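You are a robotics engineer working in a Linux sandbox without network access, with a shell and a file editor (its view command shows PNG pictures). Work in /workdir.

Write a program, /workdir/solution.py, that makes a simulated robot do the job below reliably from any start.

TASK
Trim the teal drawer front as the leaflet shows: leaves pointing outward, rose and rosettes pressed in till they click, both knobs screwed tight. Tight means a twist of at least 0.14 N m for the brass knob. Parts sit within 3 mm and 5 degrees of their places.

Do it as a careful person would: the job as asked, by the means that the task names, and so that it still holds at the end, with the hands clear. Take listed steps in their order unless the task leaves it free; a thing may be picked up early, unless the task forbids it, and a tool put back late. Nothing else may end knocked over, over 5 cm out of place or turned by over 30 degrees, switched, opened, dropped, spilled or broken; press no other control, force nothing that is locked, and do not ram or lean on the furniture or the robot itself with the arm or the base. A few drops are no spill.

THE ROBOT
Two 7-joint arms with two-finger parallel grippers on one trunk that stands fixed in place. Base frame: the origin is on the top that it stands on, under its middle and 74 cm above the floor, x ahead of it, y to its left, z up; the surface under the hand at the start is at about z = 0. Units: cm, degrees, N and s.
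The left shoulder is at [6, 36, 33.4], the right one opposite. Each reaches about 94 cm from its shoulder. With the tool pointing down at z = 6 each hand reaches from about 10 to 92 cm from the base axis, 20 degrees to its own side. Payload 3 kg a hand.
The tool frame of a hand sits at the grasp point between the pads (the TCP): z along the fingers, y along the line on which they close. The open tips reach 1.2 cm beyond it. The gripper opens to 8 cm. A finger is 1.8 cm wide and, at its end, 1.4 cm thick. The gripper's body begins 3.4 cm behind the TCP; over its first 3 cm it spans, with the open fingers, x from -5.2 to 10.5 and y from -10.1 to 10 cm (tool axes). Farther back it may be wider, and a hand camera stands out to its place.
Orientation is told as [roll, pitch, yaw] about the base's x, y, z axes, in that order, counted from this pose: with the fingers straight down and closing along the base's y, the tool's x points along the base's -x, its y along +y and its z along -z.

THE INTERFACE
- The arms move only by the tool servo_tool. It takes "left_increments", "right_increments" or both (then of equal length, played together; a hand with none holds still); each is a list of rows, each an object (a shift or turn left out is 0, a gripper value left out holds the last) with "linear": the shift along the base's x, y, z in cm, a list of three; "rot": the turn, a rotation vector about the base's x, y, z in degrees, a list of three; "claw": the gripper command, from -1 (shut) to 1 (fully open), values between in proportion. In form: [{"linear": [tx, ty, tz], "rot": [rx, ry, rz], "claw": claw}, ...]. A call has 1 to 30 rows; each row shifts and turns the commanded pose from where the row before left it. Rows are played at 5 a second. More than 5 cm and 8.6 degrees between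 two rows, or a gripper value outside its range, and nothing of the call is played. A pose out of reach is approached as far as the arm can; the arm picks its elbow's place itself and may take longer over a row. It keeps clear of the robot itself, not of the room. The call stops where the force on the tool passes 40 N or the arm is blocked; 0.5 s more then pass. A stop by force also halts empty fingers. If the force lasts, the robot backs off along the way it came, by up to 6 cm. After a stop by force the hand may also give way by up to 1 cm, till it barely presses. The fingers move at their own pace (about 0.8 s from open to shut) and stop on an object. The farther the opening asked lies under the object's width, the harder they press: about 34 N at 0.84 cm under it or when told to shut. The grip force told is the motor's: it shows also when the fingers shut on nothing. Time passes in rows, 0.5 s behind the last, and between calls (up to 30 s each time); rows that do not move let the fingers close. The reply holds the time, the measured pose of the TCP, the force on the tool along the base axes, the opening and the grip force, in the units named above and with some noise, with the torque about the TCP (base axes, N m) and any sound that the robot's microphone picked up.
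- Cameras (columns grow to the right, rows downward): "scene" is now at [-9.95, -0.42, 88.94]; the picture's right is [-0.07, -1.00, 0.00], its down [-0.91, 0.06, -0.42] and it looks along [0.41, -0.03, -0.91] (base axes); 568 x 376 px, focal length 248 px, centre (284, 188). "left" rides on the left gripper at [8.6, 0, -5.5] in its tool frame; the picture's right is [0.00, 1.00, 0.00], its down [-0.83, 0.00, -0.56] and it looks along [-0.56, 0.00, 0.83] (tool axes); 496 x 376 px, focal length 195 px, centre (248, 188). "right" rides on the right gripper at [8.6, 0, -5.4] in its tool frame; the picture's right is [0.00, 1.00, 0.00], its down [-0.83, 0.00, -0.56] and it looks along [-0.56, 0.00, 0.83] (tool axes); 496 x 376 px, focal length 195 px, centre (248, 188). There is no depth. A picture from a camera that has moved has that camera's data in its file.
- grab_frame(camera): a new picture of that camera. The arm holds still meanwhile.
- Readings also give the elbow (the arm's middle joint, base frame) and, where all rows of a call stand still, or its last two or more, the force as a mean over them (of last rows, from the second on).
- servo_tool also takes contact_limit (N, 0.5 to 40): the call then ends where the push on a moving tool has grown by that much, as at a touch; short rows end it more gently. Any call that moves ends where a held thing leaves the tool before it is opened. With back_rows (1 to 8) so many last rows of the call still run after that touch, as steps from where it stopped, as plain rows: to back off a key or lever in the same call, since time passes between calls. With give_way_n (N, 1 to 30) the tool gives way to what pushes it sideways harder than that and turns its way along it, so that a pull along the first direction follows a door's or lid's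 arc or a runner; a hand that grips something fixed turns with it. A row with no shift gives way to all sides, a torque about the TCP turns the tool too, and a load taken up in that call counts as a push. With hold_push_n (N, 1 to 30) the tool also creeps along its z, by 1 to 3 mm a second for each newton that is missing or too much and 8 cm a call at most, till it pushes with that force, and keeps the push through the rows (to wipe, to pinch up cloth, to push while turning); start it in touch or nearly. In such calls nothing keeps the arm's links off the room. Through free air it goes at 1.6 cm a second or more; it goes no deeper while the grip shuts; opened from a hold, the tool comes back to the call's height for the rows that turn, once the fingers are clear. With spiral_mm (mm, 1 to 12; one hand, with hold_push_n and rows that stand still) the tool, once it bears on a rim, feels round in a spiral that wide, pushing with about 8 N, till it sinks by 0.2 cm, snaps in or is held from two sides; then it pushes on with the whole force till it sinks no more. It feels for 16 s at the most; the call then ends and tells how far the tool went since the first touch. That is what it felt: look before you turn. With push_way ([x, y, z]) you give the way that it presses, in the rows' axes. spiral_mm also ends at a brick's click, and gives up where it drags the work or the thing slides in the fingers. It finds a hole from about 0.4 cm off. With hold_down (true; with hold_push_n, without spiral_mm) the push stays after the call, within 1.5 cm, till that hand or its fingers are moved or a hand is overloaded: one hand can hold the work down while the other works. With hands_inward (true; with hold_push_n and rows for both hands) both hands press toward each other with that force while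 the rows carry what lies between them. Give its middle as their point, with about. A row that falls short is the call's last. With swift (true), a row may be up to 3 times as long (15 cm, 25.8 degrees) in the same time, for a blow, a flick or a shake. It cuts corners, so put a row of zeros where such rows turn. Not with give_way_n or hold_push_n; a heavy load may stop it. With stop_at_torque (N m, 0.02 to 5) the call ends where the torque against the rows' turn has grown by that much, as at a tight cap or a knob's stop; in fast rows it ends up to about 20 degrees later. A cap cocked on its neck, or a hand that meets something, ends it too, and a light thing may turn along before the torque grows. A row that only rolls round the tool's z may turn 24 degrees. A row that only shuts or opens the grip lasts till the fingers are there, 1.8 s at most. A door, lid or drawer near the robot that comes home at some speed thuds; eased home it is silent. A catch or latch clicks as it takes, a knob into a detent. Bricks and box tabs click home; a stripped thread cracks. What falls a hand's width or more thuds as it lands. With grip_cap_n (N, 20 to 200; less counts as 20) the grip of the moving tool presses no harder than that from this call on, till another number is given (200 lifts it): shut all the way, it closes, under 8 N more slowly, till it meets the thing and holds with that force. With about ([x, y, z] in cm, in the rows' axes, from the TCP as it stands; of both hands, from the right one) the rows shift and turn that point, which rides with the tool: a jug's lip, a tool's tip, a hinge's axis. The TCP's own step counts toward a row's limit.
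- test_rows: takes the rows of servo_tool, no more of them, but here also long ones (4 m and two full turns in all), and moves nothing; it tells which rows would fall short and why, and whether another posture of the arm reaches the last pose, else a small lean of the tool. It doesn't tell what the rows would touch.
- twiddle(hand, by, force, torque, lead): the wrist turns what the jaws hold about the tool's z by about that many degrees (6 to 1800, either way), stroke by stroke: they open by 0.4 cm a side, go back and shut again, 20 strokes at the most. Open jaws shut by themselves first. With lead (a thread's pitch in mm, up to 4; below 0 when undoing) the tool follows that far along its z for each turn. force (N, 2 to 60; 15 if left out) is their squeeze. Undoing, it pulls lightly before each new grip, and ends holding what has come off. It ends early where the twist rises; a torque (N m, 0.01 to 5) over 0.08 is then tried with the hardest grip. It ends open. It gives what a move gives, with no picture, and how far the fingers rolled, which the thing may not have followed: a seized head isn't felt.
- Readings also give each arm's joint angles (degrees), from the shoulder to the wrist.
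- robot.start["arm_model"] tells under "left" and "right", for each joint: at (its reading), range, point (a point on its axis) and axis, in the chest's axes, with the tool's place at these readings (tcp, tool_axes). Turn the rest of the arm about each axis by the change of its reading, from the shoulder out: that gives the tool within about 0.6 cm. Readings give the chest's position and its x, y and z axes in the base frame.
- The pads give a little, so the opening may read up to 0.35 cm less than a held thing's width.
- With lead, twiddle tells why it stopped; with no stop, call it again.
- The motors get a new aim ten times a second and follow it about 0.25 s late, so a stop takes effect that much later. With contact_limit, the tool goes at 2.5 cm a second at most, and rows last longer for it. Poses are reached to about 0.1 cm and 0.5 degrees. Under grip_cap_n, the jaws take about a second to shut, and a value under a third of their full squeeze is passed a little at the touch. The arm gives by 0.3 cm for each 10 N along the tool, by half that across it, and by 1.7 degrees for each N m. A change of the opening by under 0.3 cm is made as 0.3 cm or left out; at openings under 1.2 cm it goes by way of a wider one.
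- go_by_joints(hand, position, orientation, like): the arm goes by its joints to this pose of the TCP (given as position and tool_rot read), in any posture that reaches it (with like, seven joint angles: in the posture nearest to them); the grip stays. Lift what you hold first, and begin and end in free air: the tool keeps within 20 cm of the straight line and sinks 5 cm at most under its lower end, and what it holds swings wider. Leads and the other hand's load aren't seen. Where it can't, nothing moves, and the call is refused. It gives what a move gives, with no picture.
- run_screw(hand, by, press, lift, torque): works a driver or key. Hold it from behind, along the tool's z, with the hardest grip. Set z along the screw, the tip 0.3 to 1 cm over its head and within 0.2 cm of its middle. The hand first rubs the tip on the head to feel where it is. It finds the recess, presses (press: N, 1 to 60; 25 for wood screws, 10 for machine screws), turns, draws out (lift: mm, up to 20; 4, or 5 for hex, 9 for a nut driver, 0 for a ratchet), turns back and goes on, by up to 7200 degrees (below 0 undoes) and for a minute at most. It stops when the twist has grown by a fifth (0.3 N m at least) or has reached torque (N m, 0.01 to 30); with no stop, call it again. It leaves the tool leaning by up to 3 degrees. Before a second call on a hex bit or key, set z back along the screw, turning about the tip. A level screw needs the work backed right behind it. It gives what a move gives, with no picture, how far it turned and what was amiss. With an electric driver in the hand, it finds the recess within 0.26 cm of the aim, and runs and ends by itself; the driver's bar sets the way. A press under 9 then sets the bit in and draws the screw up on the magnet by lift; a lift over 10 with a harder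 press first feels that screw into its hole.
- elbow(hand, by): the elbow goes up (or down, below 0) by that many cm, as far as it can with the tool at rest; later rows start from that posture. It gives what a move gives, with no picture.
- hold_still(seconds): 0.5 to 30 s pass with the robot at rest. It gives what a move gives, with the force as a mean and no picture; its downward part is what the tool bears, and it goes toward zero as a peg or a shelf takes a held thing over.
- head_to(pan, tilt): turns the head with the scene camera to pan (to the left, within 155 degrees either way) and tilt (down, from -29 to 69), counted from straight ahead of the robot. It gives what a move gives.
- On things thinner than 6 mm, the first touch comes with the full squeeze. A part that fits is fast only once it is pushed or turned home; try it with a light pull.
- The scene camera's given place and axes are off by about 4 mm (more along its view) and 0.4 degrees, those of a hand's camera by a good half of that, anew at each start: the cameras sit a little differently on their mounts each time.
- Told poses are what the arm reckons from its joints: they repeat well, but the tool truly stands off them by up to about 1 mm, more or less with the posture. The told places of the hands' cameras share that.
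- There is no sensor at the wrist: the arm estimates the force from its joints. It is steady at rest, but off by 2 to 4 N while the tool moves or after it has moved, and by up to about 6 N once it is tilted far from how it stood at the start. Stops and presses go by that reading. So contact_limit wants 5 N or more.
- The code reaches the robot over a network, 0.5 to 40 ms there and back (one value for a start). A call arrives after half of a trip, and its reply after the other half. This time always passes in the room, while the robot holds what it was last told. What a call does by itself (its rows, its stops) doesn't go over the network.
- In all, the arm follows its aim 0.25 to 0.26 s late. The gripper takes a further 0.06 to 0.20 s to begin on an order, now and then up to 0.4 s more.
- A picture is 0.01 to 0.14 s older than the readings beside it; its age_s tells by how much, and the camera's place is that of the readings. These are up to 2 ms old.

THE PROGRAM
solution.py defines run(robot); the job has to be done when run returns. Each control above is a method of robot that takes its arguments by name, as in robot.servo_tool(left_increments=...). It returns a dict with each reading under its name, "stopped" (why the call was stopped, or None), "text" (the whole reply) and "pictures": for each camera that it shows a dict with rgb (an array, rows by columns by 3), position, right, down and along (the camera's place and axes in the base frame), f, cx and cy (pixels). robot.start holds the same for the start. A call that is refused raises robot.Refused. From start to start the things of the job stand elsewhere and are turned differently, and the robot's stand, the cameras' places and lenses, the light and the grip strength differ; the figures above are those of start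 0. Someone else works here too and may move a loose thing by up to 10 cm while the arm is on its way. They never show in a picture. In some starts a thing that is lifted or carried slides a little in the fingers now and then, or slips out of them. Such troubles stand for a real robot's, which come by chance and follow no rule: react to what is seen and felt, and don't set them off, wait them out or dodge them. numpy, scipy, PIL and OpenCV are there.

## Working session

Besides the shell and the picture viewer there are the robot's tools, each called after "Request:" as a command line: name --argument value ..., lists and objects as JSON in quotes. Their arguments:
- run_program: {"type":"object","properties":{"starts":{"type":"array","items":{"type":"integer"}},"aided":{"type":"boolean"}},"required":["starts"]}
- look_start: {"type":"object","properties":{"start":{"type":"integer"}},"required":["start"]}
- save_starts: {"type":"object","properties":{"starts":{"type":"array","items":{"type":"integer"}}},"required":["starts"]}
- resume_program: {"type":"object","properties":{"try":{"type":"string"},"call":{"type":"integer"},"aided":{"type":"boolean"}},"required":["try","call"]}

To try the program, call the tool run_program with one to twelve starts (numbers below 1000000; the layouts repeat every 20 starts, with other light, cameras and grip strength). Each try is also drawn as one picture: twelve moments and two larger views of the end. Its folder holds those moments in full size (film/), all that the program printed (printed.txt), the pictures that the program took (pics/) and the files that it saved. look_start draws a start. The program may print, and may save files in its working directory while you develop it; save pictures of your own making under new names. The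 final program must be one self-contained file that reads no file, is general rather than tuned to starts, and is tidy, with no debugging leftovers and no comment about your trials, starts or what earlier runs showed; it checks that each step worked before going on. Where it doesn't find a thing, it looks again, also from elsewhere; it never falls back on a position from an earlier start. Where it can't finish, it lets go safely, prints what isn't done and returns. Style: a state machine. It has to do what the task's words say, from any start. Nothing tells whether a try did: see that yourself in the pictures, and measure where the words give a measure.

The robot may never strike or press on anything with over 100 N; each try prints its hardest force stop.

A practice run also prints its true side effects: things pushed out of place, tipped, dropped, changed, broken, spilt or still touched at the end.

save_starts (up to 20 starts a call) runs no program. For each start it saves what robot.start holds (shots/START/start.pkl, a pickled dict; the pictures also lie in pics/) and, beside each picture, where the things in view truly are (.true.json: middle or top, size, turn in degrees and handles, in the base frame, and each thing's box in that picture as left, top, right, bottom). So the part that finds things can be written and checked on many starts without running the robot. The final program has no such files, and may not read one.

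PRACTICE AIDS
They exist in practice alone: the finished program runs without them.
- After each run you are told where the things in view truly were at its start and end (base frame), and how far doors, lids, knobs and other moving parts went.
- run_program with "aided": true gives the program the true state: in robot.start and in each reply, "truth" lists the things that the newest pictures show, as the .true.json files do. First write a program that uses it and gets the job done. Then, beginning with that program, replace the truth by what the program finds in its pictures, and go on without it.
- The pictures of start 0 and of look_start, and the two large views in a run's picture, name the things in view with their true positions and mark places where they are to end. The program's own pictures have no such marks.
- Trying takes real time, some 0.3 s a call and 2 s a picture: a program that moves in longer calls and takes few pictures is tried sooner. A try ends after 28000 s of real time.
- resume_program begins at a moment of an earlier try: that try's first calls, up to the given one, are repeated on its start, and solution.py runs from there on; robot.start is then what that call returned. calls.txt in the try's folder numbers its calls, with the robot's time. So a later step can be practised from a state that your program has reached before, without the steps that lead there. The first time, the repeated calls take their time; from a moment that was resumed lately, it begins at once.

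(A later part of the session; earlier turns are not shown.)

```bash
cd /workdir && sed -n 1,420p src/e_job.py
```

```text
# ---------------------------------------------------------------- the job

KNOB_TORQUE = 0.2
TROUBLES_PER_STEP = 9
UPRIGHT_LEANS = (0, 8, -8, 15, -15, 25, -25)
LYING_LEANS = (0, 10, -10, 20, -20, 28, -30, -37, -44)
ENOUGH_SUPPORT = {KNOB: 0.38, LONG: 0.68, SHORT: 0.68, LEAF: 0.85, ROSE: 0.85, ROSETTE: 0.85}
HIDING_PLACES = ((-13, 0, -2), (-11, 22, -1), (-11, -22, -1), (2, 36, 0), (2, -36, 0), (17, 20, -1), (17, -20, -1))


class Job:
    """The state machine. Each state is a method that returns the next state, or None at the end."""

    def __init__(self, robot):
        self.link = Link(robot)
        self.bench = Bench()
        self.arms = [Arm(self.link, side, self.bench) for side in HANDS]
        self.planner = Planner(self.arms, self.bench)
        self.todo = [Part(kind, Pose.upright((x, y, 0), yaw)) for kind, x, y, yaw in LEAFLET]
        self.left_out, self.homes, self.reference, self.suspects = [], [], [], []
        self.plan = self.clue = None
        self.troubles = self.snaps_before = 0
        self.lift_out = self.reviewed = False

    def run(self):
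        state = self.locate
        while state and self.troubles < 2 * TROUBLES_PER_STEP:
            try:
                state = state()
            except (Trouble, self.link.robot.Refused) as trouble:
                print(f'{state.__name__}: {trouble}')
                self.troubles += 1
                state = self.recover
        for part in self.left_out + self.todo:
            print(f'Not done: the {part.kind.name} at {floats(part.pose.p[:2])} cm from the middle of the front.')

    # ---- helpers

    def other(self, arm):
        return self.arms[arm is self.arms[0]]

    def mind(self, arm):
        """Makes this the working arm, with the other one as an obstacle where it now stands."""
        self.arm, other = arm, self.other(arm)
        arm.chain.obstacles = [MAST] + other.chain.limbs(other.posture)

    def park(self, arm):
        self.mind(arm)
        arm.park()

    def travel(self, arm, hover, work=None):
        self.park(self.other(arm))
        self.mind(arm)
        arm.travel(hover, work or hover.raised(-1))

    def plan_alone(self):
        """Lets each arm count on the other one being parked."""
        for arm in self.arms:
            arm.chain.obstacles = [MAST] + self.other(arm).chain.limbs(self.other(arm).rest_posture)

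    def track(self, view):
        """Keeps the seat of the part in work in step with the front, which has some play."""
        before = self.bench.front
        self.bench.front = track_front(view, before, self.plan.berth.p) or before
        self.plan.berth = self.bench.front @ before.inverse() @ self.plan.berth

    def overview(self):
        """The whole bench, as the head and the two parked hands see it."""
        for arm in self.arms:
            self.park(arm)
            arm.jaws(8)
        return [View(self.link.picture('scene'))] + [arm.look() for arm in self.arms]

    def look_round(self, spot):
        """Close views of a spot from all the sides that the arm best placed for it can reach."""
        self.plan_alone()
        tours = []
        for arm in self.arms:
            stops = []
            for yaw in (-135, -45, 45, 135):
                tools = (arm.facing(spot, tool_frame(yaw + off, lean), 13)
                         for lean, off in product((22, 8, -10), (0, 25, -25)))
                tools = (max(tool, self.bench.above(tool, arm.load).raised(1), key=lambda pose: pose.p[2]) for tool in tools)
                stops += islice((tool for tool in tools if self.bench.gap(tool(HAND_CORNERS)).min() > 2
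                                 and self.planner.station(arm, tool, tool.raised(-1))[0] < 4), 1)
            tours.append((sum(2 + tool.R[2, 0] for tool in stops), arm, stops))
        _, arm, stops = max(tours, key=lambda tour: tour[0])
        views = []
        for tool in stops:
            with suppress(Trouble):
                self.travel(arm, tool)
                views.append(arm.look())
        return views

    # ---- getting ready

    def locate(self):
        """Finds the front in the head camera's picture, with the arms out of the way."""
        self.plan_alone()
        for arm in self.arms:
            arm.move(arm.rest, 3)
        for pan, tilt in ((0, 65), (0, 55), (20, 65), (-20, 65)):
            self.link.call('head_to', pan=pan, tilt=tilt)
            front = find_front(View(self.link.picture('scene')))
            if front:
                self.bench.front, self.bench.loose = front, []
                self.planner.known.clear()
                return self.calibrate
        raise Trouble('the drawer front is not in view')

    def calibrate(self):
        """Learns how each hand camera sits, from the front's holes and a touch on its face."""
        for arm in self.arms:
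            pictures = []
            for place, yaw in (((4, 0, 14), 0), ((0, -2 * arm.sign, 11), -90 * arm.sign), ((-3, 0, 12), 180)):
                self.travel(arm, self.bench.front @ Pose(np.array(place, float), tool_frame(yaw)))
                pictures.append(arm.look().picture)
            _, self.bench.front = calibrate(pictures, self.bench.front)
            face = self.bench.front @ Pose(np.array([3, 0, FINGERTIP]), tool_frame(180))
            arm.jaws(2)
            arm.move(face.raised(1.2), 1.5)
            if not arm.touch(face.raised(-1.2)):
                raise Trouble('the fingers did not meet the front')
            level = arm.pose.p[2] - FINGERTIP
            arm.move(face.raised(7))
            arm.mount, self.bench.front = calibrate(pictures, self.bench.front, level)
            arm.jaws(8)
            self.survey(arm)
        return self.memorise

    def survey(self, arm):
        """Notes the parts that stand in the tray on this arm's side."""
        front = self.bench.front
        for x, y, z in ((6, 31, 15), (8, 28, 13), (5, 34, 17)):
            self.travel(arm, front @ Pose(np.array([x, y * arm.sign, z], float), tool_frame(0, -25)))
            for part in find_parts(arm.look(), front((2, 31 * arm.sign, -TRAY_DEPTH))):
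                if all(other.distance(part.pose.p)[0] > 0.3 for other in self.bench.loose):
                    self.bench.loose.append(Part(part.kind, Pose(part.pose.p, front.R)) if part.kind.round else part)
            stocked = [part for part in self.bench.loose if (front.inverse()(part.pose.p)[1] > 0) == (arm.sign > 0)]
            if len(stocked) >= sum(part.kind.round == stocked[0].kind.round for part in self.todo if stocked) > 0:
                return

    def memorise(self):
        """Keeps the parts' places in the trays, and an overview against which a stray part will stand out."""
        self.homes = list(self.bench.loose)
        views = self.overview()
        for view in views:
            view.bias = cast_tints(view, self.homes)
        for arm, view in zip(self.arms, views[1:]):
            arm.bias = view.bias
        self.reference = views
        return self.choose

    # ---- one part

    def choose(self):
        """Plans the leaflet's next step."""
        self.plan = None
        if not self.reference:
            return self.locate if self.troubles < TROUBLES_PER_STEP else self.finish
        if not self.todo:
            return self.finish if self.reviewed else self.review
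        if self.troubles >= TROUBLES_PER_STEP:
            self.left_out.append(self.todo.pop(0))
            self.troubles = 0
            return self.choose
        kind = self.todo[0].kind
        parts = [part for part in self.bench.loose if part.kind is kind]
        if len(parts) < sum(part.kind is kind for part in self.todo):
            return self.search
        self.plan_alone()
        least = np.inf
        for detour, plans, traits in self.ways(parts):
            cost, plan = next(plans, (np.inf, None)) if detour < least else (np.inf, None)
            if detour + cost < least:
                least, self.plan = detour + cost, replace(plan, **traits)
        note('COST', round(least, 1))
        if self.plan:
            return self.approach
        self.troubles += TROUBLES_PER_STEP - 1
        raise Trouble(f'no hand can take the {kind.name} to its place')

    def ways(self, parts):
        """(cost of the detour, plans, their traits) for the ways to get on with the step. A stray part comes first."""
        kind, seat = self.todo[0].kind, self.bench.front @ self.todo[0].pose
        strays = [part for part in parts if part not in self.homes]
        turns = (0, 180) if kind in (LONG, SHORT) else range(0, 360, 45) if strays and kind.round else (0,)
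        seats = [seat @ Pose.upright((0, 0, 0), turn) for turn in turns]
        arms = [arm for arm in self.arms if kind is not KNOB or arm.sign * self.todo[0].pose.p[1] < 0]
        leans = (0,) if kind is KNOB else UPRIGHT_LEANS
        vacant = [home.pose @ Pose.upright((0, 0, 0), turn) for turn in turns
                  for home in self.homes if home.kind is kind and home not in parts]
        for stray in strays:
            for berth in islice(filter(stray.sits_in, seats), not self.lift_out):
                stray.pose = berth
                yield 0, self.planner.direct([stray], [berth], arms, leans), dict(to_seat=True, in_place=True)
                return
            if stray.upright and kind is not KNOB:
                yield 0, self.planner.direct([stray], seats, arms, leans), dict(to_seat=True)
            yield 4, self.planner.direct([stray], vacant, self.arms, LYING_LEANS), {}
            yield 6, self.planner.relayed(stray, vacant, LYING_LEANS), {}
        stock = [part for part in parts if part in self.homes]
        yield 30 * len(strays), self.planner.direct(stock, seats, arms, leans), dict(to_seat=True)

    def approach(self):
        """Goes above the part, and makes sure of its place."""
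        plan, hold, kind = self.plan, self.plan.hold, self.plan.part.kind
        self.clue, self.snaps_before = plan.part.centre, self.link.snaps
        hold.arm.jaws(hold.width + JAW_ROOM)
        self.travel(hold.arm, hold.hover(kind, plan.start), plan.start @ hold.grip)
        if plan.part in self.homes:
            view = hold.arm.look()
            freedoms = (0, 1) if kind.round else (0, 1, 5) if kind is LEAF else (1, 5)
            pose, share = fit_outline(view, kind, plan.start, contrast(view, kind, False), freedoms, 0.6)
            note('HOVER', (pose.p - plan.start.p).round(2), round(pose.yaw, 1), round(share, 2))
            if share < 0.35:
                raise Trouble(f'the {kind.name} is not where it was')
            plan.start = pose
        return self.inspect if plan.in_place and kind is not KNOB else self.grasp

    def grasp(self):
        plan, hold, kind, arm = self.plan, self.plan.hold, self.plan.part.kind, self.arm
        tool = plan.start @ hold.grip
        arm.settle(tool.raised(plan.start(kind.corners)[:, 2].max() - tool.p[2] + FINGERTIP + 0.8))
        if arm.touch(tool, 0.4, 10) and arm.pose.p[2] > tool.p[2] + 0.35:
            raise Trouble(f'the fingers met something above the {kind.name}')
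        if not arm.near(tool, 0.12, 0.7):
            arm.touch(arm.pose.toward(tool, 0.5), 0.4, 10)
        self.close_on(hold, plan.start)
        return self.fasten if plan.in_place else self.lift

    def close_on(self, hold, pose):
        """Shuts the jaws on the part, and notes how it then sits between them."""
        gap = hold.arm.jaws(0)
        if not -0.6 < gap - hold.width < 0.35:
            raise Trouble(f'the fingers missed the {self.plan.part.kind.name}')
        off = (hold.arm.pose.p - (pose @ hold.grip).p) @ hold.arm.pose.R * [1, 0, 1]
        hold.grip = hold.grip.shifted(hold.grip.R @ off)
        hold.arm.load = hold.load(self.plan.part.kind)

    def lift(self):
        """Draws the part up. The holes that it leaves in the tray tell exactly where its pins are."""
        plan, hold, kind, arm = self.plan, self.plan.hold, self.plan.part.kind, self.arm
        if arm.touch(arm.pose.raised(1.2), 0.3, 15):
            raise Trouble(f'the {kind.name} does not come up')
        hover = hold.hover(kind, plan.start)
        arm.move(hover)
        if plan.part not in self.homes:
            return self.hand_over if plan.second else self.carry
        if kind in (LONG, SHORT):
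            arm.move(hover.shifted(2.2 * hover.R[:, 1]))
        holes = find_holes(arm.look(), plan.start.p, kind.length / 2 + 1.5, False)
        offsets = (holes[:, None] - plan.start(kind.pin_roots)).reshape(-1, 3)
        offsets = offsets[np.linalg.norm(offsets, axis=1) < 0.75]
        note('HOLES', offsets.round(2).tolist())
        if len(offsets):
            along = hold.grip.R[:, 0] * [1, 1, 0]
            hold.grip = hold.grip.shifted(-unit(along) * (offsets.mean(0) @ plan.start.R @ unit(along)))
            plan.part.pose = plan.start = plan.start.shifted(offsets.mean(0))
        return self.carry

    def hand_over(self):
        """Passes a part that was picked up askew to the other hand, which takes it the right way up."""
        plan, giver, taker = self.plan, self.plan.hold.arm, self.plan.second.arm
        given, taken = plan.meeting @ plan.hold.grip, plan.meeting @ plan.second.grip
        self.travel(giver, given, given.backed(7))
        giver.settle(given)
        taker.jaws(plan.second.width + JAW_ROOM + 0.4)
        self.mind(taker)
        taker.travel(taken.backed(12), taken)
        taker.settle(taken.backed(3.5), 2)
        if taker.touch(taken, 0.4, 10) and not taker.near(taken, 0.4, 3):
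            raise Trouble('the hands met before the part was between the fingers')
        self.close_on(plan.second, plan.meeting)
        giver.jaws(plan.hold.width + JAW_ROOM + 0.4)
        plan.start, plan.hold, plan.second = plan.berth, plan.second, None
        giver.move(given.backed(3), 0.5)
        giver.move(given.backed(12), 2)
        return self.carry

    def carry(self):
        """Brings the part above its berth, and looks at the holes there."""
        plan, hold, kind = self.plan, self.plan.hold, self.plan.part.kind
        hover = hold.hover(kind, plan.berth)
        aside = 2.2 * hover.R[:, 1] * (plan.to_seat and kind in (LONG, SHORT))
        self.travel(hold.arm, hover.shifted(aside), plan.berth @ hold.grip)
        if plan.to_seat:
            self.track(hold.arm.look())
            hold.arm.move(hold.hover(kind, plan.berth))
        return self.insert

    def insert(self):
        """Lowers the pins into their holes, and feels for the holes where they bear beside them."""
        plan, kind, arm = self.plan, self.plan.part.kind, self.arm
        goal = plan.berth @ plan.hold.grip
        lowest = {'screw': 0.62, 'click': 0.13, 'set': 0}[kind.fixing] * plan.to_seat
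        self.snaps_before = self.link.snaps
        for spiral in (4, 7):
            arm.settle(goal.raised(kind.pin_length + 0.55))
            arm.touch(goal.raised(-0.3))
            landed = arm.pose.p[2] - goal.p[2]
            note('INSERT', (arm.pose.p - goal.p).round(2))
            if landed > lowest + 0.12:
                arm.press(10, spiral_mm=spiral)
                note('SPIRAL', (arm.pose.p - goal.p).round(2))
            height = arm.pose.p[2] - goal.p[2]
            if height < max(lowest + 0.12, kind.pin_length - 0.2, landed - 0.2):
                return self.fasten if plan.to_seat else self.release
        if plan.to_seat and kind.fixing != 'set':
            return self.fasten
        raise Trouble(f'the pins of the {kind.name} do not find their holes')

    def fasten(self):
        """Presses a rose or rosette in till it clicks, and screws a knob tight."""
        kind, arm = self.plan.part.kind, self.arm
        if kind.fixing == 'click' and self.link.snaps == self.snaps_before:
            arm.press(28, 10)
        if kind.fixing != 'screw':
            return self.release
        arm.load = arm.load[:0]
        for _ in range(5):
            reply = self.link.call('twiddle', hand=arm.side, by=1800, lead=1.0, torque=KNOB_TORQUE)
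            if 'torque asked' in reply['text']:
                return self.release
            if 'blocked' in reply['text'] or 'hold nothing' in reply['text']:
                break
        raise Trouble('the knob does not come tight')

    def release(self):
        self.arm.withdraw(self.plan.hold.width + 1.0)
        return self.inspect

    def inspect(self):
        """Looks whether the part stands in its berth, and feels whether it is all the way down."""
        plan, kind, arm = self.plan, self.plan.part.kind, self.arm
        view = arm.look()
        if plan.to_seat:
            self.track(view)
        pose, share = fit_standing(view, kind, plan.berth, contrast(view, kind, plan.to_seat))
        off = plan.berth.inverse() @ pose
        note('CHECK', off.p.round(2), round(off.yaw, 1), round(share, 2), truth(kind, pose.p))
        if share < 0.3 or abs(off.yaw) > 5 or np.linalg.norm(off.p * [kind.round, 1, 0]) > 0.5:
            raise Trouble(f'the {kind.name} does not stand in its place')
        proud = self.feel(plan.berth(kind.height * UP), kind.fixing == 'click' and plan.to_seat)
        note('FEEL', round(proud, 2))
        if abs(proud) > 0.25:
            raise Trouble(f'the top of the {kind.name} is {proud:.1f} cm off')
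        self.bench.loose.remove(plan.part)
        if plan.to_seat:
            self.bench.seated.append(self.todo.pop(0))
            self.troubles = 0
        else:
            self.stock(Part(kind, plan.berth))
        return self.choose

    def feel(self, top, to_click):
        """Pushes the shut fingertips down on a point, and tells how far above it they bear."""
        arm = self.arm
        turn = arm.pose.R
        tool = Pose(top - turn @ [0.9 * np.clip(-7 * turn[2, 0], -1, 1), 0, FINGERTIP], turn)
        arm.jaws(0)
        arm.move(tool.raised(1.1), 1.5)
        arm.touch(tool.raised(-0.6))
        if arm.pose.p[2] > tool.p[2] + 0.15 or to_click and self.link.snaps == self.snaps_before:
            arm.press(30 if to_click else 15, 8)
            arm.move(arm.pose.raised(0.6), 0.3)
            arm.touch(tool.raised(-0.6))
        proud = arm.pose.p[2] - tool.p[2]
        arm.move(self.bench.above(tool, arm.load).raised(1), 1.5)
        return proud

    def stock(self, part):
        """Notes a part that stands in a tray's holes."""
        self.homes = [home for home in self.homes if np.linalg.norm(home.pose.p - part.pose.p) > 1] + [part]
        self.bench.loose.append(part)

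    # ---- when something went wrong

    def recover(self):
        """Gets the hands clear, putting a held part back first. The part that was in work then counts as lost."""
        plan, self.plan = self.plan, None
        if plan:
            self.planner.failures.append((self.arm, self.arm.aim))
            self.bench.loose.remove(plan.part)
            self.clue = np.r_[plan.hold.arm.pose.p[:2], self.bench.level(plan.hold.arm.pose.p) + 1]
            self.lift_out = plan.in_place
        for arm in sorted(self.arms, key=lambda arm: len(arm.load)):
            self.mind(arm)
            if len(arm.load):
                if plan and self.bench.gap(arm.pose(arm.load)).min() > 2:
                    self.travel(arm, plan.hold.hover(plan.part.kind, plan.start), plan.start @ plan.hold.grip)
                arm.touch(arm.pose.raised(-arm.pose.p[2]), 0.4, 8)
            if not arm.near(arm.rest, 3, 10):
                gap = arm.read('finger_gap')
                arm.withdraw(gap + 1.2 * (gap > 0.5 and arm.read('finger_force') > 5))
        return self.choose

    def search(self):
        """Looks over the whole bench for a missing part, and lists the places where it may be."""
        kind, front = self.todo[0].kind, self.bench.front
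        views = self.overview()
        views[0].bias = self.reference[0].bias
        sights = [Evidence(view, kind, self.bench).discount(earlier) for view, earlier in zip(views, self.reference)]
        fits = fit_stray(sights, kind, self.bench, front.p, 65, ROUGH_SEARCH)
        note('FOUND', [(round(support, 2), part.centre.round(1).tolist()) for support, part in fits[:3]])
        self.suspects = []
        for spot in [part.centre for support, part in fits[:12] if support > 0.15] + [self.clue, *front(HIDING_PLACES)]:
            if spot is not None and all(np.linalg.norm(spot - other) > 6 for other in self.suspects):
                self.suspects.append(spot)
        return self.examine

    def examine(self):
        """Looks closely round the next of these places, to learn how the part lies."""
        kind, front = self.todo[0].kind, self.bench.front
        if not self.suspects:
            self.troubles += 3
            raise Trouble(f'a {kind.name} is nowhere to be seen')
        spot = self.suspects.pop(0)
        for radius in (10, 5):
```

```bash
cd /workdir && sed -n 420,470p src/e_job.py; cat src/c_vision.py src/c2_parts.py
```

```text
        for radius in (10, 5):
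            sights = [Evidence(view, kind, self.bench) for view in self.look_round(spot)]
            fits = fit_stray(sights, kind, self.bench, spot, radius, EXACT_SEARCH) if len(sights) > 1 else []
            note('EXAMINED', len(sights), [(round(support, 2), part.pose(np.array([-.25 * (kind is LEAF), 0, (kind.height - kind.pin_length) / 2])).round(2).tolist(), round(np.degrees(np.arccos(part.pose.R[2, 2])))) for support, part in fits], truth(kind, fits[0][1].centre) if fits else '')
            if not fits or fits[0][0] < ENOUGH_SUPPORT[kind] * (0.7 if radius > 5 else 1):
                return self.examine
            support, part = fits[0]
            if support > ENOUGH_SUPPORT[kind] and np.linalg.norm(part.centre - spot) < 3.5:
                break
            spot = part.centre
        in_tray = Pose.upright((*part.pose.p[:2], front.p[2] - TRAY_DEPTH), part.pose.yaw)
        if part.sits_in(in_tray) and abs(self.bench.level(in_tray.p) - in_tray.p[2]) < 0.03:
            self.stock(Part(kind, in_tray))
        else:
            self.bench.loose.append(part)
        return self.choose

    # ---- the end

    def review(self):
        """Looks over the trimmed front; a part that has left its place goes back on the list."""
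        self.reviewed, front, arm = True, self.bench.front, self.arm
        arm.jaws(8)
        self.travel(arm, arm.facing(front.p, tool_frame(0, -22), 22))
        view = arm.look()
        for seated in list(self.bench.seated):
            pose, share = fit_standing(view, seated.kind, front @ seated.pose, contrast(view, seated.kind, True))
            note('REVIEW', seated.kind.name, round(share, 2), (pose.p - front(seated.pose.p)).round(2))
            if share < 0.2:
                self.bench.seated.remove(seated)
                self.todo.append(seated)
                self.clue = pose.p
        return self.choose

    def finish(self):
        for arm in self.arms:
            self.park(arm)


def run(robot):
    Job(robot).run()
# ---------------------------------------------------------------- seeing

def disc(diameter):
    size = 2 * int(diameter / 2) + 1
    return cv2.getStructuringElement(cv2.MORPH_ELLIPSE, (size, size))


def tints(rgb):
    """Colour measures that shade hardly changes: (warm like wood, green like the front, yellow like brass)."""
    red, green, blue = np.moveaxis(np.log(rgb + 3), -1, 0)
    return red - blue, green - red, green - blue


def camera_pose(picture):
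    return Pose(np.array(picture['position'], float),
                np.array([picture['right'], picture['down'], picture['along']], float).T)


class View:
    """A picture with its camera, corrected by the mount's shift and turn; bias are the tints of cast parts in it."""

    def __init__(self, picture, mount=np.zeros(6), bias=np.zeros(3)):
        self.picture, self.bias = picture, bias
        self.camera = camera_pose(picture) @ Pose(mount[:3], turned(mount[3:]))
        self.focal = picture['f']
        self.centre = np.array([picture['cx'], picture['cy']]) - 0.5

    @property
    def rgb(self):
        return cv2.GaussianBlur(self.picture['rgb'].astype(np.float32), (0, 0), 0.6)

    def project(self, points):
        local = (points - self.camera.p) @ self.camera.R
        return self.centre + self.focal * local[..., :2] / np.maximum(local[..., 2:], 1e-3)

    def shows(self, points):
        return (np.abs(self.project(points) - self.centre) < self.centre).all(-1)

    def rays(self, pixels):
        return np.insert((pixels - self.centre) / self.focal, 2, 1, axis=-1) @ self.camera.R.T

    def plan(self, middle, reach, cell, picture=None):
        """The level plane through middle as seen from above: values, the cells' places, and which are in view."""
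        x, y = (np.arange(-r, r, cell) for r in np.broadcast_to(reach, 2))
        places = middle + np.stack(np.meshgrid(x, y, [0.0], indexing='ij'), -1)[:, :, 0]
        pixels = self.project(places).astype(np.float32)
        picture = self.rgb if picture is None else picture
        values = cv2.remap(picture, pixels, None, cv2.INTER_LINEAR, borderMode=cv2.BORDER_REPLICATE)
        return values, places, self.shows(places)


def blobs(mask):
    count, labels, boxes, _ = cv2.connectedComponentsWithStats(mask.astype(np.uint8))
    for label in range(1, count):
        left, top, wide, high, _ = boxes[label]
        yield np.argwhere(labels[top:top + high, left:left + wide] == label) + [top, left]


def footprint(points):
    """Middle, length, width and heading of the smallest rectangle round points on a level plane."""
    middle, (a, b), angle = cv2.minAreaRect(points[:, :2].astype(np.float32))
    return np.array([*middle, points[0, 2]]), max(a, b), min(a, b), angle if a >= b else angle + 90


def find_front(view):
    """Rough pose of the drawer front, whose y runs along its length, or None."""
    cell = 0.25
    rgb, places, seen = view.plan(np.array([40, 0, FRONT_HEIGHT]), (35, 60), cell)
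    green = np.where(seen & (rgb.max(-1) > 25), tints(rgb)[1], 0)
    for level in (0.22, 0.16, 0.3, 0.1):
        for cells in blobs(cv2.morphologyEx((green > level).astype(np.uint8), cv2.MORPH_OPEN, disc(5))):
            middle, length, width, heading = footprint(places[tuple(cells.T)])
            if np.abs([width, length] - FRONT_SIZE).max() < 2.5 and len(cells) * cell ** 2 > 0.6 * length * width:
                return Pose.upright(middle, wrap(heading - 90, 180))
    return None


def find_holes(view, middle, reach, in_front):
    """Middles of the pin holes that lie fully in view round middle, in the teal front or else in wood."""
    cell = 0.05
    rgb, places, seen = view.plan(middle, reach, cell)
    light = cv2.GaussianBlur(rgb.sum(-1), (0, 0), 1)
    dark = 1 - light / np.maximum(cv2.morphologyEx(light, cv2.MORPH_CLOSE, np.ones((25, 25))), 1)
    warm, green, _ = tints(cv2.GaussianBlur(rgb, (0, 0), 1.5))
    ground = seen & (dark < 0.2) & (green > 0.12 if in_front else warm > 0.3)
    offsets = np.argwhere(disc(25)) - 12
    rim = np.linalg.norm(offsets, axis=1) > 10.5
    holes = []
    for cells in blobs(dark > 0.22):
        around = np.round(cells.mean(0)).astype(int) + offsets
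        if not 50 < len(cells) < 330 or around.min() < 0 or (around.max(0) >= dark.shape).any():
            continue
        around = tuple(around.T)
        spread = np.sqrt(np.linalg.eigvalsh(np.cov(cells.T)))
        if spread[0] > 0.62 * spread[1] and ground[around][rim].mean() > 0.93:
            weight = np.clip(dark[around] / dark[around].max() - 0.25, 0, 0.35)
            holes.append(weight @ places[around] / weight.sum())
    return np.reshape(holes, (-1, 3))


def match_holes(holes, front, slack):
    """Pairs (holes seen, their places on the front) that agree best, for a front up to slack away."""
    pattern = np.insert(HOLES, 2, 0, axis=1)
    offsets = holes[:, None] - front(pattern)
    shifts = offsets[np.linalg.norm(offsets, axis=2) < slack]
    best = np.empty((0, 2), int)
    for shift in sorted(shifts, key=np.linalg.norm):
        pairs = np.argwhere(np.linalg.norm(offsets - shift, axis=2) < 0.25 + 0.25 * slack)
        best = pairs if len(pairs) > len(best) else best
    return holes[best[:, 0]], pattern[best[:, 1]]


def calibrate(pictures, front, level=None):
    """Camera mount and front's pose from pictures of the hole pattern; level is the front's height, if felt."""
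    sights = []
    for picture in pictures:
        view = View(picture)
        holes, pattern = match_holes(find_holes(view, front.p, 22, True), front, 2.5)
        if len(holes) < 6:
            raise Trouble('the holes of the front are not in view')
        sights.append((picture, view.project(holes), pattern))

    def misfit(x):
        mount, pose, sways = x[:6], Pose.upright(x[6:9], x[9]), x[10:].reshape(-1, 3)
        errors = [(View(picture, mount).project(pose(pattern) + sway) - pixels).ravel() / 0.25
                  for (picture, pixels, pattern), sway in zip(sights, sways)]
        felt = 0 if level is None else (x[8] - level) / 0.01
        return np.concatenate(errors + [mount / 0.3, sways.ravel() / 0.03, [felt]])

    x = np.r_[np.zeros(6), front.p, front.yaw, np.zeros(3 * len(sights))]
    x = least_squares(misfit, least_squares(misfit, x).x, loss='soft_l1').x
    if np.median(np.abs(misfit(x))) > 3:
        raise Trouble('the pictures of the front do not agree')
    return x[:6], Pose.upright(x[6:9], x[9])


def track_front(view, front, near):
    """The front's pose corrected by the holes in view, most exactly near a point; None without holes."""
    holes, pattern = match_holes(find_holes(view, front.p, 20, True), front, 0.8)
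    if not len(holes):
        return None
    errors = (holes - front(pattern))[:, :2]
    trust = 1 / (0.015 + 0.003 * np.linalg.norm(holes - near, axis=1))

    def misfit(x):
        moved = nudged(front, np.array([x[0], x[1], 0, 0, 0, x[2]]))
        return np.r_[((holes - moved(pattern))[:, :2] * trust[:, None]).ravel(), x / [0.3, 0.3, 0.25]]

    x = least_squares(misfit, np.zeros(3), loss='soft_l1').x
    return nudged(front, np.array([x[0], x[1], 0, 0, 0, x[2]]))


def contrast(view, kind, on_front):
    """A picture whose value rises from a part of this kind to the ground beside it."""
    warm, green, yellow = tints(view.rgb)
    if on_front:
        return -0.25 * warm if kind is KNOB else 0.7 * green
    return -0.6 * yellow if kind is KNOB else warm


def outline(view, kind, pose):
    """A part's outline in a view: its points in the part's frame, their pixels, and outward normals there."""
    projected = [view.project(pose(piece)).astype(np.float32) for piece in kind.pieces]
    hulls = [cv2.convexHull(pixels, returnPoints=False)[:, 0] for pixels in projected]
    points, normals = [], []
    for piece, pixels, hull in zip(kind.pieces, projected, hulls):
        for a, b in zip(hull, np.roll(hull, -1)):
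            edge = pixels[b] - pixels[a]
            length = np.linalg.norm(edge)
            count = int(np.clip(length / 2 + 0.5, 1, 60))
            points.append(piece[a] + np.outer((np.arange(count) + 0.5) / count, piece[b] - piece[a]))
            normals.append(np.tile(edge[::-1] * [1, -1] / length, (count, 1)))
    points, normals = np.vstack(points), np.vstack(normals)
    pixels = view.project(pose(points))
    shown = ((pixels > 3) & (pixels < 2 * view.centre - 3)).all(1)
    for corners, hull in zip(projected, hulls):
        shown &= [cv2.pointPolygonTest(corners[hull], floats(p), False) < 0 for p in pixels + normals]
    return points[shown], pixels[shown], normals[shown]


def nudged(pose, by):
    """The pose after a shift and a turn (six numbers) in its own frame."""
    return pose @ Pose(by[:3], turned(by[3:]))


def fit_outline(view, kind, pose, picture, freedoms, slack):
    """Moves a part's pose, within the freedoms of nudged, till its outline lies on edges up to slack away.

    Returns the pose and the share of the outline that the picture bears out.
    """
    scale = view.focal / np.linalg.norm(pose.p - view.camera.p)
    basis = np.diag([0.01, 0.01, 0.01, 0.1, 0.1, 0.1])[list(freedoms)]
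    for reach in np.maximum(np.array([1, 1, 0.5, 0.25, 0, 0]) * slack * scale, 2.5):
        points, pixels, normals = outline(view, kind, pose)
        if len(points) < 12:
            return pose, 0.0
        steps = np.arange(-reach - 1.5, reach + 1.6, 0.25)
        spots = (pixels[:, None] + steps[:, None] * normals[:, None]).astype(np.float32)
        profiles = cv2.remap(picture, spots, None, cv2.INTER_LINEAR, borderMode=cv2.BORDER_REPLICATE)
        rises = profiles[:, 12:] - profiles[:, :-12]
        offsets = steps[6:-6][np.argmax(rises * (1 - 0.3 * (steps[6:-6] / reach) ** 2), axis=1)]
        strength = np.clip(rises.max(1) / 0.06 - 1, 0, 1)
        slopes = np.array([((view.project(nudged(pose, b)(points)) - pixels) * normals).sum(1) for b in basis]).T
        slopes = np.column_stack([slopes, np.ones(len(points))])
        x = np.zeros(slopes.shape[1])
        for spread in np.linspace(reach, 0.7, 6):
            weights = strength / (1 + ((offsets - slopes @ x) / spread) ** 2) ** 2
            stiffness = np.diag(np.r_[np.full(len(basis), 0.002), 0.2 * len(points)])
            x = np.linalg.solve((slopes.T * weights) @ slopes + stiffness, slopes.T @ (weights * offsets))
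        pose = nudged(pose, x[:-1] @ basis)
    return pose, float(np.mean(strength * (np.abs(offsets - slopes @ x) < 1.3)))


def fit_standing(view, kind, pose, picture, slack=0.6):
    return fit_outline(view, kind, pose, picture, (0, 1) if kind.round else (0, 1, 5), slack)


def guess_parts(view, kinds, middle, picture, levels, waist):
    """Rough parts from the patches of picture, at any of these levels, that have the size of one of the kinds."""
    cell, guesses = 0.1, []
    values, places, seen = view.plan(middle + waist * UP, 20, cell, picture)
    values = np.where(seen, cv2.GaussianBlur(values, (0, 0), 1), -9)
    for level in levels:
        mask = cv2.morphologyEx((values < level).astype(np.uint8), cv2.MORPH_CLOSE, disc(7))
        for cells in blobs(cv2.morphologyEx(mask, cv2.MORPH_OPEN, disc(5))):
            centre, length, width, heading = footprint(places[tuple(cells.T)])
            for kind in kinds:
                excess = np.array([length - kind.length, width - kind.width])
                if excess.min() > -0.7 and excess.max() < 1.2 and len(cells) * cell ** 2 > 0.5 * length * width:
                    guesses += [(np.abs(excess).sum(), Part(kind, Pose.upright(centre - waist * UP, heading + turn)))
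                                for turn in ((0, 180) if kind is LEAF else (0,))]
    kept = []
    for _, part in sorted(guesses, key=lambda guess: guess[0]):
        if not any(part.kind is other.kind and np.linalg.norm(part.pose.p - other.pose.p) < 0.4
                   and (part.kind is not LEAF or abs(wrap(part.pose.yaw - other.pose.yaw)) < 90) for other in kept):
            kept.append(part)
    return kept


def find_parts(view, middle):
    """The parts that stand on wood round middle, at its height."""
    found = []
    for kinds, levels, waist, enough in (((KNOB,), np.arange(-0.5, -0.25, 0.03), 2.5, 0.55),
                                         (CAST_KINDS, np.arange(0.02, 0.62, 0.035), 0.8, 0.7)):
        picture = contrast(view, kinds[0], False)
        for guess in guess_parts(view, kinds, middle, picture, levels, waist):
            pose, share = fit_standing(view, guess.kind, guess.pose, picture)
            if share > enough:
                found.append((share + 0.02 * guess.kind.length, Part(guess.kind, pose)))
    parts = []
    for _, part in sorted(found, key=lambda fit: -fit[0]):
        if all(other.distance(part.pose.p)[0] > 0.3 for other in parts):
            parts.append(part)
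    return parts
```

```bash
cd /workdir && cat src/c3_lying.py dev/dbg.py dev/p2.py dev/drops.py dev/data.py; ls runs | tail -30
```

```text
# ---------------------------------------------------------------- finding a stray part that lies anyhow

BEARINGS = np.array(list(product(range(-4, 5), repeat=3))) + 0.01
# Rounds of a pose search: points on the part, poses kept, first and last stride, and steps.
ROUGH_SEARCH = ((200, 50, 0.6, 0.15, 12),)
EXACT_SEARCH = ROUGH_SEARCH + ((700, 10, 0.2, 0.05, 10), (1600, 2, 0.1, 0.02, 16))


def cast_tints(view, parts):
    """The tints that the cast parts have in this camera."""
    tops = [part.pose(lathe((0.25, 0.8 * part.kind.height))) for part in parts if part.kind is not KNOB]
    tops = np.reshape(tops, (-1, 3))
    columns, rows = view.project(tops[view.shows(tops)]).round().astype(int).T
    if not len(rows):
        raise Trouble('no cast part is in view')
    return np.median(np.array(tints(view.rgb))[:, rows, columns], axis=1)


def ramp(values, zero, one):
    return np.clip((values - zero) / (one - zero), -1, 1)


class Skin:
    """Points all over a kind of part, with what a picture should show there and the bearings from which it can."""

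    def __init__(self, kind, count):
        self.kind = kind
        density = count / sum(ConvexHull(piece).area for piece in kind.pieces)
        samples = [sample_surface(piece, density) for piece in kind.pieces]
        samples += [sample_surface(pin, 4 * density) for pin in kind.pin_bodies]
        points, normals = (np.vstack(column) for column in zip(*samples))
        walls = np.flatnonzero((np.abs(normals[:, 2]) < 0.1) & (np.abs(points[:, 2] - 0.4) < 0.4) & (kind is not KNOB))
        rims = points[walls] * [1, 1, 0] + np.outer(np.arange(len(walls)) % 2, (0.8 if kind is LEAF else 0.9) * UP)
        self.points, self.normals = np.vstack([points, rims]), np.vstack([normals, normals[walls]])
        self.rim, self.pin = np.arange(len(self.points)) >= len(points), self.points[:, 2] < -0.01
        self.relief = np.select([self.pin, self.points[:, 2] > 0.92], [0, 0.4], -0.4) * (kind is not KNOB)
        self.grain = unit(np.cross(self.normals, UP) + [1e-3, 0, 0])
        self.weights = np.select([self.rim, self.pin], [1.5 / max(1, len(walls)), 2 / count], 4 / count)
        self.shows = ~np.any([self.meets(piece, BEARINGS) for piece in (*kind.pieces, *kind.pin_bodies)], axis=0)
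        self.covers = np.any([self.meets(piece, -BEARINGS) for piece in kind.pieces], axis=0)

    def meets(self, piece, bearings):
        """Whether the ray from each point along each bearing runs through a convex piece."""
        enter, leave = np.full((2, len(self.points), len(bearings)), [[[0.03]], [[np.inf]]], np.float32)
        for *normal, offset in np.unique(ConvexHull(piece).equations.round(3), axis=0):
            slopes = (bearings @ normal + 1e-9).astype(np.float32)
            crossing = -(self.points @ normal + offset + 0.02).astype(np.float32)[:, None] / slopes
            enter = np.where(slopes < 0, np.maximum(enter, crossing), enter)
            leave = np.where(slopes > 0, np.minimum(leave, crossing), leave)
        return enter < leave


class Evidence:
    """What each pixel of a view says, from -1 to 1, about showing a stray part; known parts say nothing."""

    def __init__(self, view, kind, bench):
        self.view, self.kind, self.bench = view, kind, bench
        rgb = cv2.GaussianBlur(view.rgb, (0, 0), 0.6)
        warm, green, yellow = (tint - bias for tint, bias in zip(tints(rgb), view.bias))
        self.ground = bench.hit(view.camera.p, view.rays(np.stack(np.meshgrid(*map(np.arange, rgb.shape[1::-1])), -1)))
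        depth = np.linalg.norm(self.ground - view.camera.p, axis=-1)
        if kind is KNOB:
            gleam = np.minimum(np.minimum(ramp(rgb[..., 1], 190, 220), ramp(np.abs(green - 0.05), 0.09, 0.04)), 0.5)
            close = depth < 35
            top, side = (np.maximum(ramp(yellow - close * more, 0.33, 0.43), gleam) for more in (0.14, 0.24))
            pin = np.minimum(ramp(np.abs(warm + 0.1), 0.25, 0.15), 0.5)
        else:
            table = cv2.dilate((self.ground[..., 2] < 0.5).astype(np.uint8), disc(9))
            pale = ramp(warm + np.where(table, 0.12, 0.25), 0, 0.06)
            top = np.minimum(pale, ramp(warm, 0.15, 0.09))
            side = np.minimum(pale, np.interp(warm, [0.09, 0.18, 0.3, 0.4], [1, 0.3, 0, -1]))
            pin = np.minimum(ramp(warm, 0.15, 0.25), 0.5)
        trust = np.clip(rgb.mean(-1) / 15 - 0.5, 0, 1)
        for part in bench.parts:
            if view.shows(part.pose.p):
                hull = cv2.convexHull(view.project(part.pose(part.kind.corners)).round().astype(np.int32))
                cv2.fillConvexPoly(trust, hull, 0)
                cv2.polylines(trust, [hull], True, 0, 3)
        self.odds = np.dstack([top * trust, side * trust, pin * trust, depth]).astype(np.float32)
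        down, across = np.gradient(np.log(rgb.mean(-1) + 8))
        self.texture = cv2.GaussianBlur(np.dstack([across * across, 2 * across * down, down * down]), (0, 0), 1)

    def discount(self, earlier):
        """Outside the trays, lets nothing count that looked like a part in an earlier view from the same place."""
        before = cv2.dilate(cv2.blur(Evidence(earlier, self.kind, self.bench).odds[..., 0], (2, 2)), disc(3))
        trays = np.abs(self.ground[..., 2] - self.bench.front.p[2] + TRAY_DEPTH) < 0.03
        self.odds[(before > 0.05) & ~trays, :3] = 0
        return self

    def spots(self, height):
        """Places, at a height above the bench, of the pixels that speak for a part."""
        ground = self.ground[cv2.blur(self.odds[..., 0], (3, 3)) > 0.5]
        back = self.view.camera.p - ground
        return ground + back * height / np.maximum(back[:, 2:], height)

    def support(self, skin, places, turns):
        """How well the picture bears out a part at each of many poses: about 1 at best."""
        inverses = turns.transpose(0, 2, 1)
        points = places[:, None] + skin.points @ inverses
        rays = (self.view.camera.p - places)[:, None] @ turns - skin.points
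        ranges = np.sqrt(np.einsum('pnk,pnk->pn', rays, rays))
        bearing = np.arange(len(skin.points)), (np.rint(rays * (4 / ranges[..., None])) @ [81, 9, 1] + 364).astype(int)
        pixels = self.view.project(points).astype(np.float32)
        top, side, pin, depth = np.moveaxis(cv2.remap(self.odds, pixels, None, cv2.INTER_LINEAR), -1, 0)
        uu, uv, vv = np.moveaxis(cv2.remap(self.texture, pixels, None, cv2.INTER_LINEAR), -1, 0)
        u, v = np.moveaxis(self.view.project(points + skin.grain @ inverses) - pixels, -1, 0)
        scale = u * u + v * v + 1
        along = np.abs(uu * u * u + uv * u * v + vv * v * v)
        across = np.sqrt(np.abs(uu + vv - along / scale))
        rough = np.sqrt(np.where(skin.kind.round & (skin.relief > 0), np.abs(uu + vv) * scale, along))
        body = np.where(turns[:, 2] @ skin.normals.T > 0.5, top, side)
        body += skin.relief * ramp(rough, 0.3, 0.48) * (body > 0)
        odds = np.where(skin.pin, pin - skin.covers[bearing] * side, body)
        odds *= np.maximum(np.einsum('pnk,nk->pn', rays, skin.normals), 0) / ranges
        odds = np.where(skin.rim, across / (across + 0.04) - 0.4, odds)
        return (odds * skin.shows[bearing] * (ranges < depth + 0.5)) @ skin.weights


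def distinct(kind, scores, centres, turns):
    """Numbers of the best poses that differ clearly from each other."""
    order = np.argsort(-scores)
    traits = np.hstack([(centres - centres[order[0]]) / 3, 2 * turns[..., 2], turns[..., 0] * (kind is LEAF)])
    return order[np.sort(np.unique(np.rint(traits[order]), axis=0, return_index=True)[1])]


def fit_stray(sights, kind, bench, near, radius, rounds):
    """(support, part) for poses in which a part may lie within radius of a place, the best first."""
    middle, rng = kind.height / 2 * UP, np.random.default_rng(0)
    spots = np.vstack([sight.spots(height) for sight in sights for height in (middle[2], middle[2] + kind.pin_length)])
    spots = spots[np.linalg.norm(spots - near, axis=1) < radius]
    spots = spots[bench.gap(spots) > 0.2]
    if not len(spots):
        return []

    def support(skin, centres, turns):
        places = centres - turns @ middle
        sunk = -bench.gap(places[:, None] + skin.points[~skin.pin][::len(skin.points) // 60] @ turns.transpose(0, 2, 1))
        level = 0.03 * np.exp(100 * (turns[:, 2, 2] ** 2 - 1))
        seen = np.mean([sight.support(skin, places, turns) for sight in sights], axis=0)
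        return seen + level - np.maximum(sunk.max(1) - 0.15, 0)

    spread = [180, 90 if kind.round else 6, 180]
    turns = Rot.from_euler('ZYX', rng.uniform(-1, 1, (6000, 3)) * spread, degrees=True).as_matrix()
    centres = rng.choice(spots, len(turns)) + rng.normal(0, 0.2, (len(turns), 3))
    scores = support(Skin(kind, 120), centres, turns)
    for points, kept, first, last, steps in rounds:
        skin, best = Skin(kind, points), distinct(kind, scores, centres, turns)[:kept]
        centres, turns = centres[best], turns[best]
        for stride in np.geomspace(first, last, steps):
            jumps = rng.normal(0, stride, (16 * len(best), 6)) * rng.integers(2, size=(16 * len(best), 6))
            jumps[::16] = 0
            centres = centres.repeat(16, 0) + jumps[:, :3]
            turns = turns.repeat(16, 0) @ turned(120 * jumps[:, 3:] / [kind.width, kind.length, kind.length])
            scores = support(skin, centres, turns)
            winners = 16 * np.arange(len(best)) + scores.reshape(-1, 16).argmax(1)
            scores, centres, turns = scores[winners], centres[winners], turns[winners]
    if kind.round:
        level = unit(np.cross(turns[..., 2], UP) + [0, 1e-6, 0])
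        turns = np.stack([np.cross(level, turns[..., 2]), level, turns[..., 2]], axis=-1)
    return [(scores[i], Part(kind, Pose(centres[i] - turns[i] @ middle, turns[i]))) for i in np.argsort(-scores)]




# ---- development hooks
import pickle, time
_call = Link.call
LOG = open('log.txt', 'w')
def note(*a):
    print(*a, file=LOG, flush=True)
TAG = ['start']; COUNT = [0, 0]; TRUTH = [None]
def _logged(self, control, **k):
    try:
        r = _call(self, control, **k)
    except self.robot.Refused as e:
        note('   REFUSED', control, e, np.round(k.get('position', 0), 1), np.round(k.get('like', 0))); raise
    COUNT[1] += 1
    if control == 'grab_frame':
        COUNT[0] += 1; name = 'p%03d_%s' % (COUNT[0], TAG[0]); TRUTH[0] = r.get('truth')
        pickle.dump(dict(r, last={a: b for a, b in self.reading.items() if a != 'pictures'}), open(name + '.pkl', 'wb')); note(COUNT[1], '  picture', name)
    else:
        h = k.get('hand') or ('left' if 'left_increments' in k else 'right')
        extra = ' | '.join(l for l in r['text'].split('\n') if not l.startswith(('left', 'right', 'chest', 'head', 'clock')))
        extra = extra.replace("the force on the tool changed by as much as was asked; the commanded pose now lies on the row's line, as far along as the tool got", 'TOUCH')
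        note(COUNT[1], '%6.1f' % r['clock'], control[:5], h[0], *r[h + '_position'], '|', *r[h + '_tool_rot'], 'F', *r[h + '_contact_force'], 'g', r[h + '_finger_gap'], r[h + '_finger_force'],
             [round(a) for a in r[h + '_joint angles']] if control == 'go_by_joints' else '', {a: b for a, b in k.items() if a not in ('hand', 'position', 'orientation', 'like') and 'increments' not in a} or '', extra)
    return r
Link.call = _logged
DATA = []
def truth(kind, near):
    T = [t for t in TRUTH[0] or [] if kind.name.split()[0] in t['name'] and (kind.name != 'rose' or 'rosette' not in t['name'])]
    if not T: return ''
    t = min(T, key=lambda t: np.linalg.norm(np.array(t['centre']) - near))
    return 'TRUTH', t['centre'], t['yaw'], t['tilt'], t['foot_top_z']
_run = run
def run(robot):
    try: _run(robot)
    finally: pickle.dump(DATA, open('data.pkl', 'wb'))
def _traced(name):
    f = getattr(Job, name)
    def g(self):
        if name == 'approach':
            p = self.plan; TAG[0] = p.part.kind.name.split()[0] + str(len(self.bench.seated))
            note('PLAN', TAG[0], p.hold.arm.side, p.start.p.round(2), p.hold.grip.p.round(2), 'yaw', round(wrap((p.start @ p.hold.grip).yaw + 180)), 'lean', round(np.degrees(np.arcsin(-(p.start @ p.hold.grip).R[2, 0]))), 'second', p.second and p.second.grip.p.round(2), 'berth', p.berth.p.round(1), 'cpu', round(time.process_time()))
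        try: return f(self)
        except Exception as e:
            note('TROUBLE', name, TAG[0], repr(e)); raise
    g.__name__ = name
    setattr(Job, name, g)
for _n in ('locate', 'calibrate', 'choose', 'approach', 'grasp', 'lift', 'hand_over', 'carry', 'insert', 'fasten', 'release', 'inspect', 'recover', 'search', 'examine', 'review', 'finish'):
    if hasattr(Job, _n): _traced(_n)
exec(open('/workdir/dev/s4.py').read().split('def one')[0])
def note(*a): pass
exec(open('/workdir/src/e_job.py').read())
class RR(_R): Refused=KeyError
def one(i):
    r=R[i]; k=KN[r['kind']]; j=Job(RR(0)); b=j.bench; b0=bench_of(F[r['id'][:2]]); b.front=Pose(*r['front'])
    j.homes=b0.loose+[Part(ROSE,b.front@Pose.upright((2,-31,-.6),0))]
    b.loose=list(j.homes); j.reference=[1]; t=time.time()
    while True:
        p=next(p for p in b.loose if p.kind is j.todo[0].kind); b.loose.remove(p)
        if p.kind is k: break
        b.seated.append(j.todo.pop(0))
    s=Part(k,Pose(*OLD[r['id']][1:])); 
    if k.round:
        z=s.pose.R[:,2]; y=unit(np.cross(z,UP)+[0,1e-6,0]); s.pose.R=np.array([np.cross(y,z),y,z]).T
    hit=lambda P: np.linalg.norm(P.pose(P.kind.shell)[:,None]-s.pose(k.shell)[::3],axis=2).min()<.35
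    b.seated=[p for p in b.seated if not hit(Part(p.kind,b.front@p.pose))]
    for p in list(b.loose):
        if hit(p): p.pose=p.pose.shifted(np.array([0,0,-9.]))
    b.loose.append(s); C=[]
    globals()['note']=lambda *a:C.append(a[1])
    try: j.choose()
    except Trouble as e: return '%s %s t%d NONE %.0fs'%(r['id'],k.name[:7],r['target']['tilt'],time.time()-t)
    p=j.plan; T=p.start@p.hold.grip
    txt='%-5s %-7s t%3d %s cost %.1f %s%s %s lean %d roll %d w%.1f'%(r['id'],k.name[:7],r['target']['tilt'],b.front.inverse()(s.centre).round().astype(int),C[0],'seat' if p.to_seat else 'tray',' OTHER' if p.part is not s else '',p.hold.arm.side[0],lean_of(T.R),np.degrees(np.arcsin(T.R[2,1])),p.hold.width)
    h=p.second or p.hold
    txt+=' -> lean %d'%lean_of((p.berth@h.grip).R)+(' RELAY w%.1f'%h.width if p.second else '')
    return txt+' %.0fs'%(time.time()-t)
if __name__=='__main__':
    I=[i for i,r in enumerate(R) if r['target'] and r['views'] and (r['id'] in sys.argv or len(sys.argv)<2 and (r['target']['tilt']>3 or i%4==0))]
    I.sort(key=lambda i:(R[i]['kind'],R[i]['target']['tilt']))
    with Pool(2) as P:
        for t in P.imap(one,I): print(t,flush=True)


def _rest_views(job):
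    for arm in job.arms: job.park(arm); arm.jaws(8)
    v = [View(job.link.picture('scene'))]; tr = list(TRUTH[0] or [])
    for arm in job.arms:
        v.append(arm.look()); tr += TRUTH[0] or []
    return v, tr
def _pack(v): return (v.picture, (v.camera.p, v.camera.R))
def run(robot):
    job = Job(robot); rng = np.random.default_rng(int(abs(robot.start['pictures']['scene']['position'][0]) * 1e4))
    state = job.locate
    while state != job.choose: state = state()
    v, tr = _rest_views(job); DATA.append(dict(what='reference', views=[_pack(x) for x in v], truth=tr))
    known = []
    try:
      while job.todo:
        job.troubles = 0; n = len(job.todo)
        kind = job.todo[0].kind
        drop = rng.random() < (0.6 if kind is ROSETTE else 0.8)
        job.arm = job.arms[0]
        try:
            state = job.choose()
            if state != job.approach: job.todo.pop(0); continue
            while state != (job.carry if drop or kind is KNOB else job.choose): state = state()
            if not (drop or kind is KNOB): continue
            arm, hold = job.arm, job.plan.hold
            a, b = arm.pose, hold.hover(kind, job.berth)
            for _ in range(30):
                share = rng.uniform(0.08, 1)
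                at = a.toward(b, share).shifted([rng.normal() * 5 + 2, rng.normal() * 3, 0])
                if rng.random() < 0.2: at = a.shifted([rng.uniform(-3, 14), rng.normal() * 8, 0])
                if all(np.linalg.norm((at.p - k)[:2]) > 9 for k in known) and arm.chain.effort(arm.chain.follow(arm.posture, at)) < 10: break
            lead = unit(b.p - a.p) * rng.choice([0, 1.2, 2.5])
            arm.move(at.shifted(-lead), 2.5); arm.load = arm.load[:0]
            arm.servo([{'linear': floats(lead), 'claw': 1.0}, {'linear': floats(lead)}], may_stop=True)
        except Trouble as e:
            note('DEV', e); arm = job.arm; arm.jaws(6); arm.load = arm.load[:0]
            arm.move(arm.pose.raised(max(0.1, 10 - arm.pose.p[2])), may_stop=True)
        if job.plan and job.plan.part in job.bench.loose: job.bench.loose.remove(job.plan.part)
        if len(job.todo) == n: job.todo.pop(0)
        at = arm.pose.p
        try:
            v, tr = _rest_views(job)
            name = kind.name.split()[0]
            T = [t for t in tr if name in t['name'] and (name != 'rose' or 'rosette' not in t['name'])]
            T = [t for t in T if all(np.linalg.norm(np.array(t['centre']) - k) > 1.0 for k in known) and all(p.kind is not kind or np.linalg.norm((p.pose.p - t['centre'])[:2]) > 0.8 for p in job.bench.parts)]
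            rec = dict(what='drop', kind=kind.name, rest=[_pack(x) for x in v], truth=tr, at=at, front=(job.bench.front.p, job.bench.front.R), parts=[(p.kind.name, p.pose.p, p.pose.R) for p in job.bench.parts], target=T[0] if T else None, views=[])
            DATA.append(rec); note('DROPPED', kind.name, at.round(1), T[:1])
            if T:
                known.append(np.array(T[0]['centre']))
                rec['spot'] = known[-1] + [rng.normal() * 0.5, rng.normal() * 0.5, 0]
                rec['views'] = [_pack(x) for x in job.look_round(rec['spot'])]
        except Trouble as e:
            note('DEV2', e)
    finally:
        pickle.dump(DATA, open('data.pkl', 'wb'))
exec(open('/workdir/dev/lib.py').read())
KN={k.name:k for k in KINDS}
def unpack(p):
    v=View(p[0]); v.camera=Pose(*p[1]); return v
def records(pattern='runs/019_start*'):
    out=[]
    for d in sorted(glob.glob('/workdir/'+pattern)):
        D=PK(d+'/data.pkl')
        for i,r in enumerate(D):
            if r['what']=='drop': r['id']=d[-2:]+'.%d'%i; r['ref']=D[0]['views']; out.append(r)
    return out
def bench_of(r):
    b=Bench(); b.front=Pose(*r['front']); b.loose=[Part(KN[n],Pose(p,R)) for n,p,R in r['parts']]; return b
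def crop(v,c,r,size=200,draw=None):
    px=v.project(np.array(c,float)); s=size/2/(r*v.focal/np.linalg.norm(v.camera.p-c))
    M=np.array([[-s,0,size/2+s*px[0]],[0,-s,size/2+s*px[1]]])
    im=cv2.warpAffine(v.picture['rgb'][...,::-1],M,(size,size),flags=cv2.INTER_CUBIC)
    if draw is not None:
        for pts,col in draw:
            for p in pts@M[:,:2].T+M[:,2]: cv2.circle(im,(int(p[0]+.5),int(p[1]+.5)),0,col,-1)
    return im
def strip(r,size=190,draw=None,text=''):
    k=KN[r['kind']]; ims=[]
    for i in range(4):
        if i<len(r['views']):
            v=unpack(r['views'][i]); ims.append(crop(v,r['target']['centre'],k.length/2+1.6,size,draw and draw(v)))
        else: ims.append(np.zeros((size,size,3),np.uint8))
    cv2.putText(ims[0],r['id']+' t%d '%r['target']['tilt']+text,(3,14),0,.45,(0,0,255),1)
    return np.hstack(ims)
_T={}
def biased(r,p,first):
    v=unpack(p); key=r['id'][:2]
    if key not in _T: _T[key]=[(camera_pose(x[0]).inverse()@Pose(*x[1]),cast_tints(unpack(x),bench_of(first).parts)) for x in r['ref']]
    m=camera_pose(p[0]).inverse()@Pose(*p[1])
    v.bias=min(_T[key],key=lambda t:np.linalg.norm(t[0].p-m.p))[1]; return v
def tilt_of(p): return np.degrees(np.arccos(np.clip(p.R[2,2],-1,1)))
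def centre_of(k,p): return p(np.array([-.25*(k is LEAF),0,(k.height-k.pin_length)/2]))
012_start8
013_start0
013_start7
014_start20
014_start21
014_start22
014_start23
014_start24
014_start25
014_start26
014_start27
014_start28
014_start29
014_start30
014_start31
015_start7
016_start7
017_start7
018_start1
018_start2
018_start3
018_start4
019_start20
019_start21
019_start22
019_start23
019_start24
019_start25
019_start26
019_start27
```

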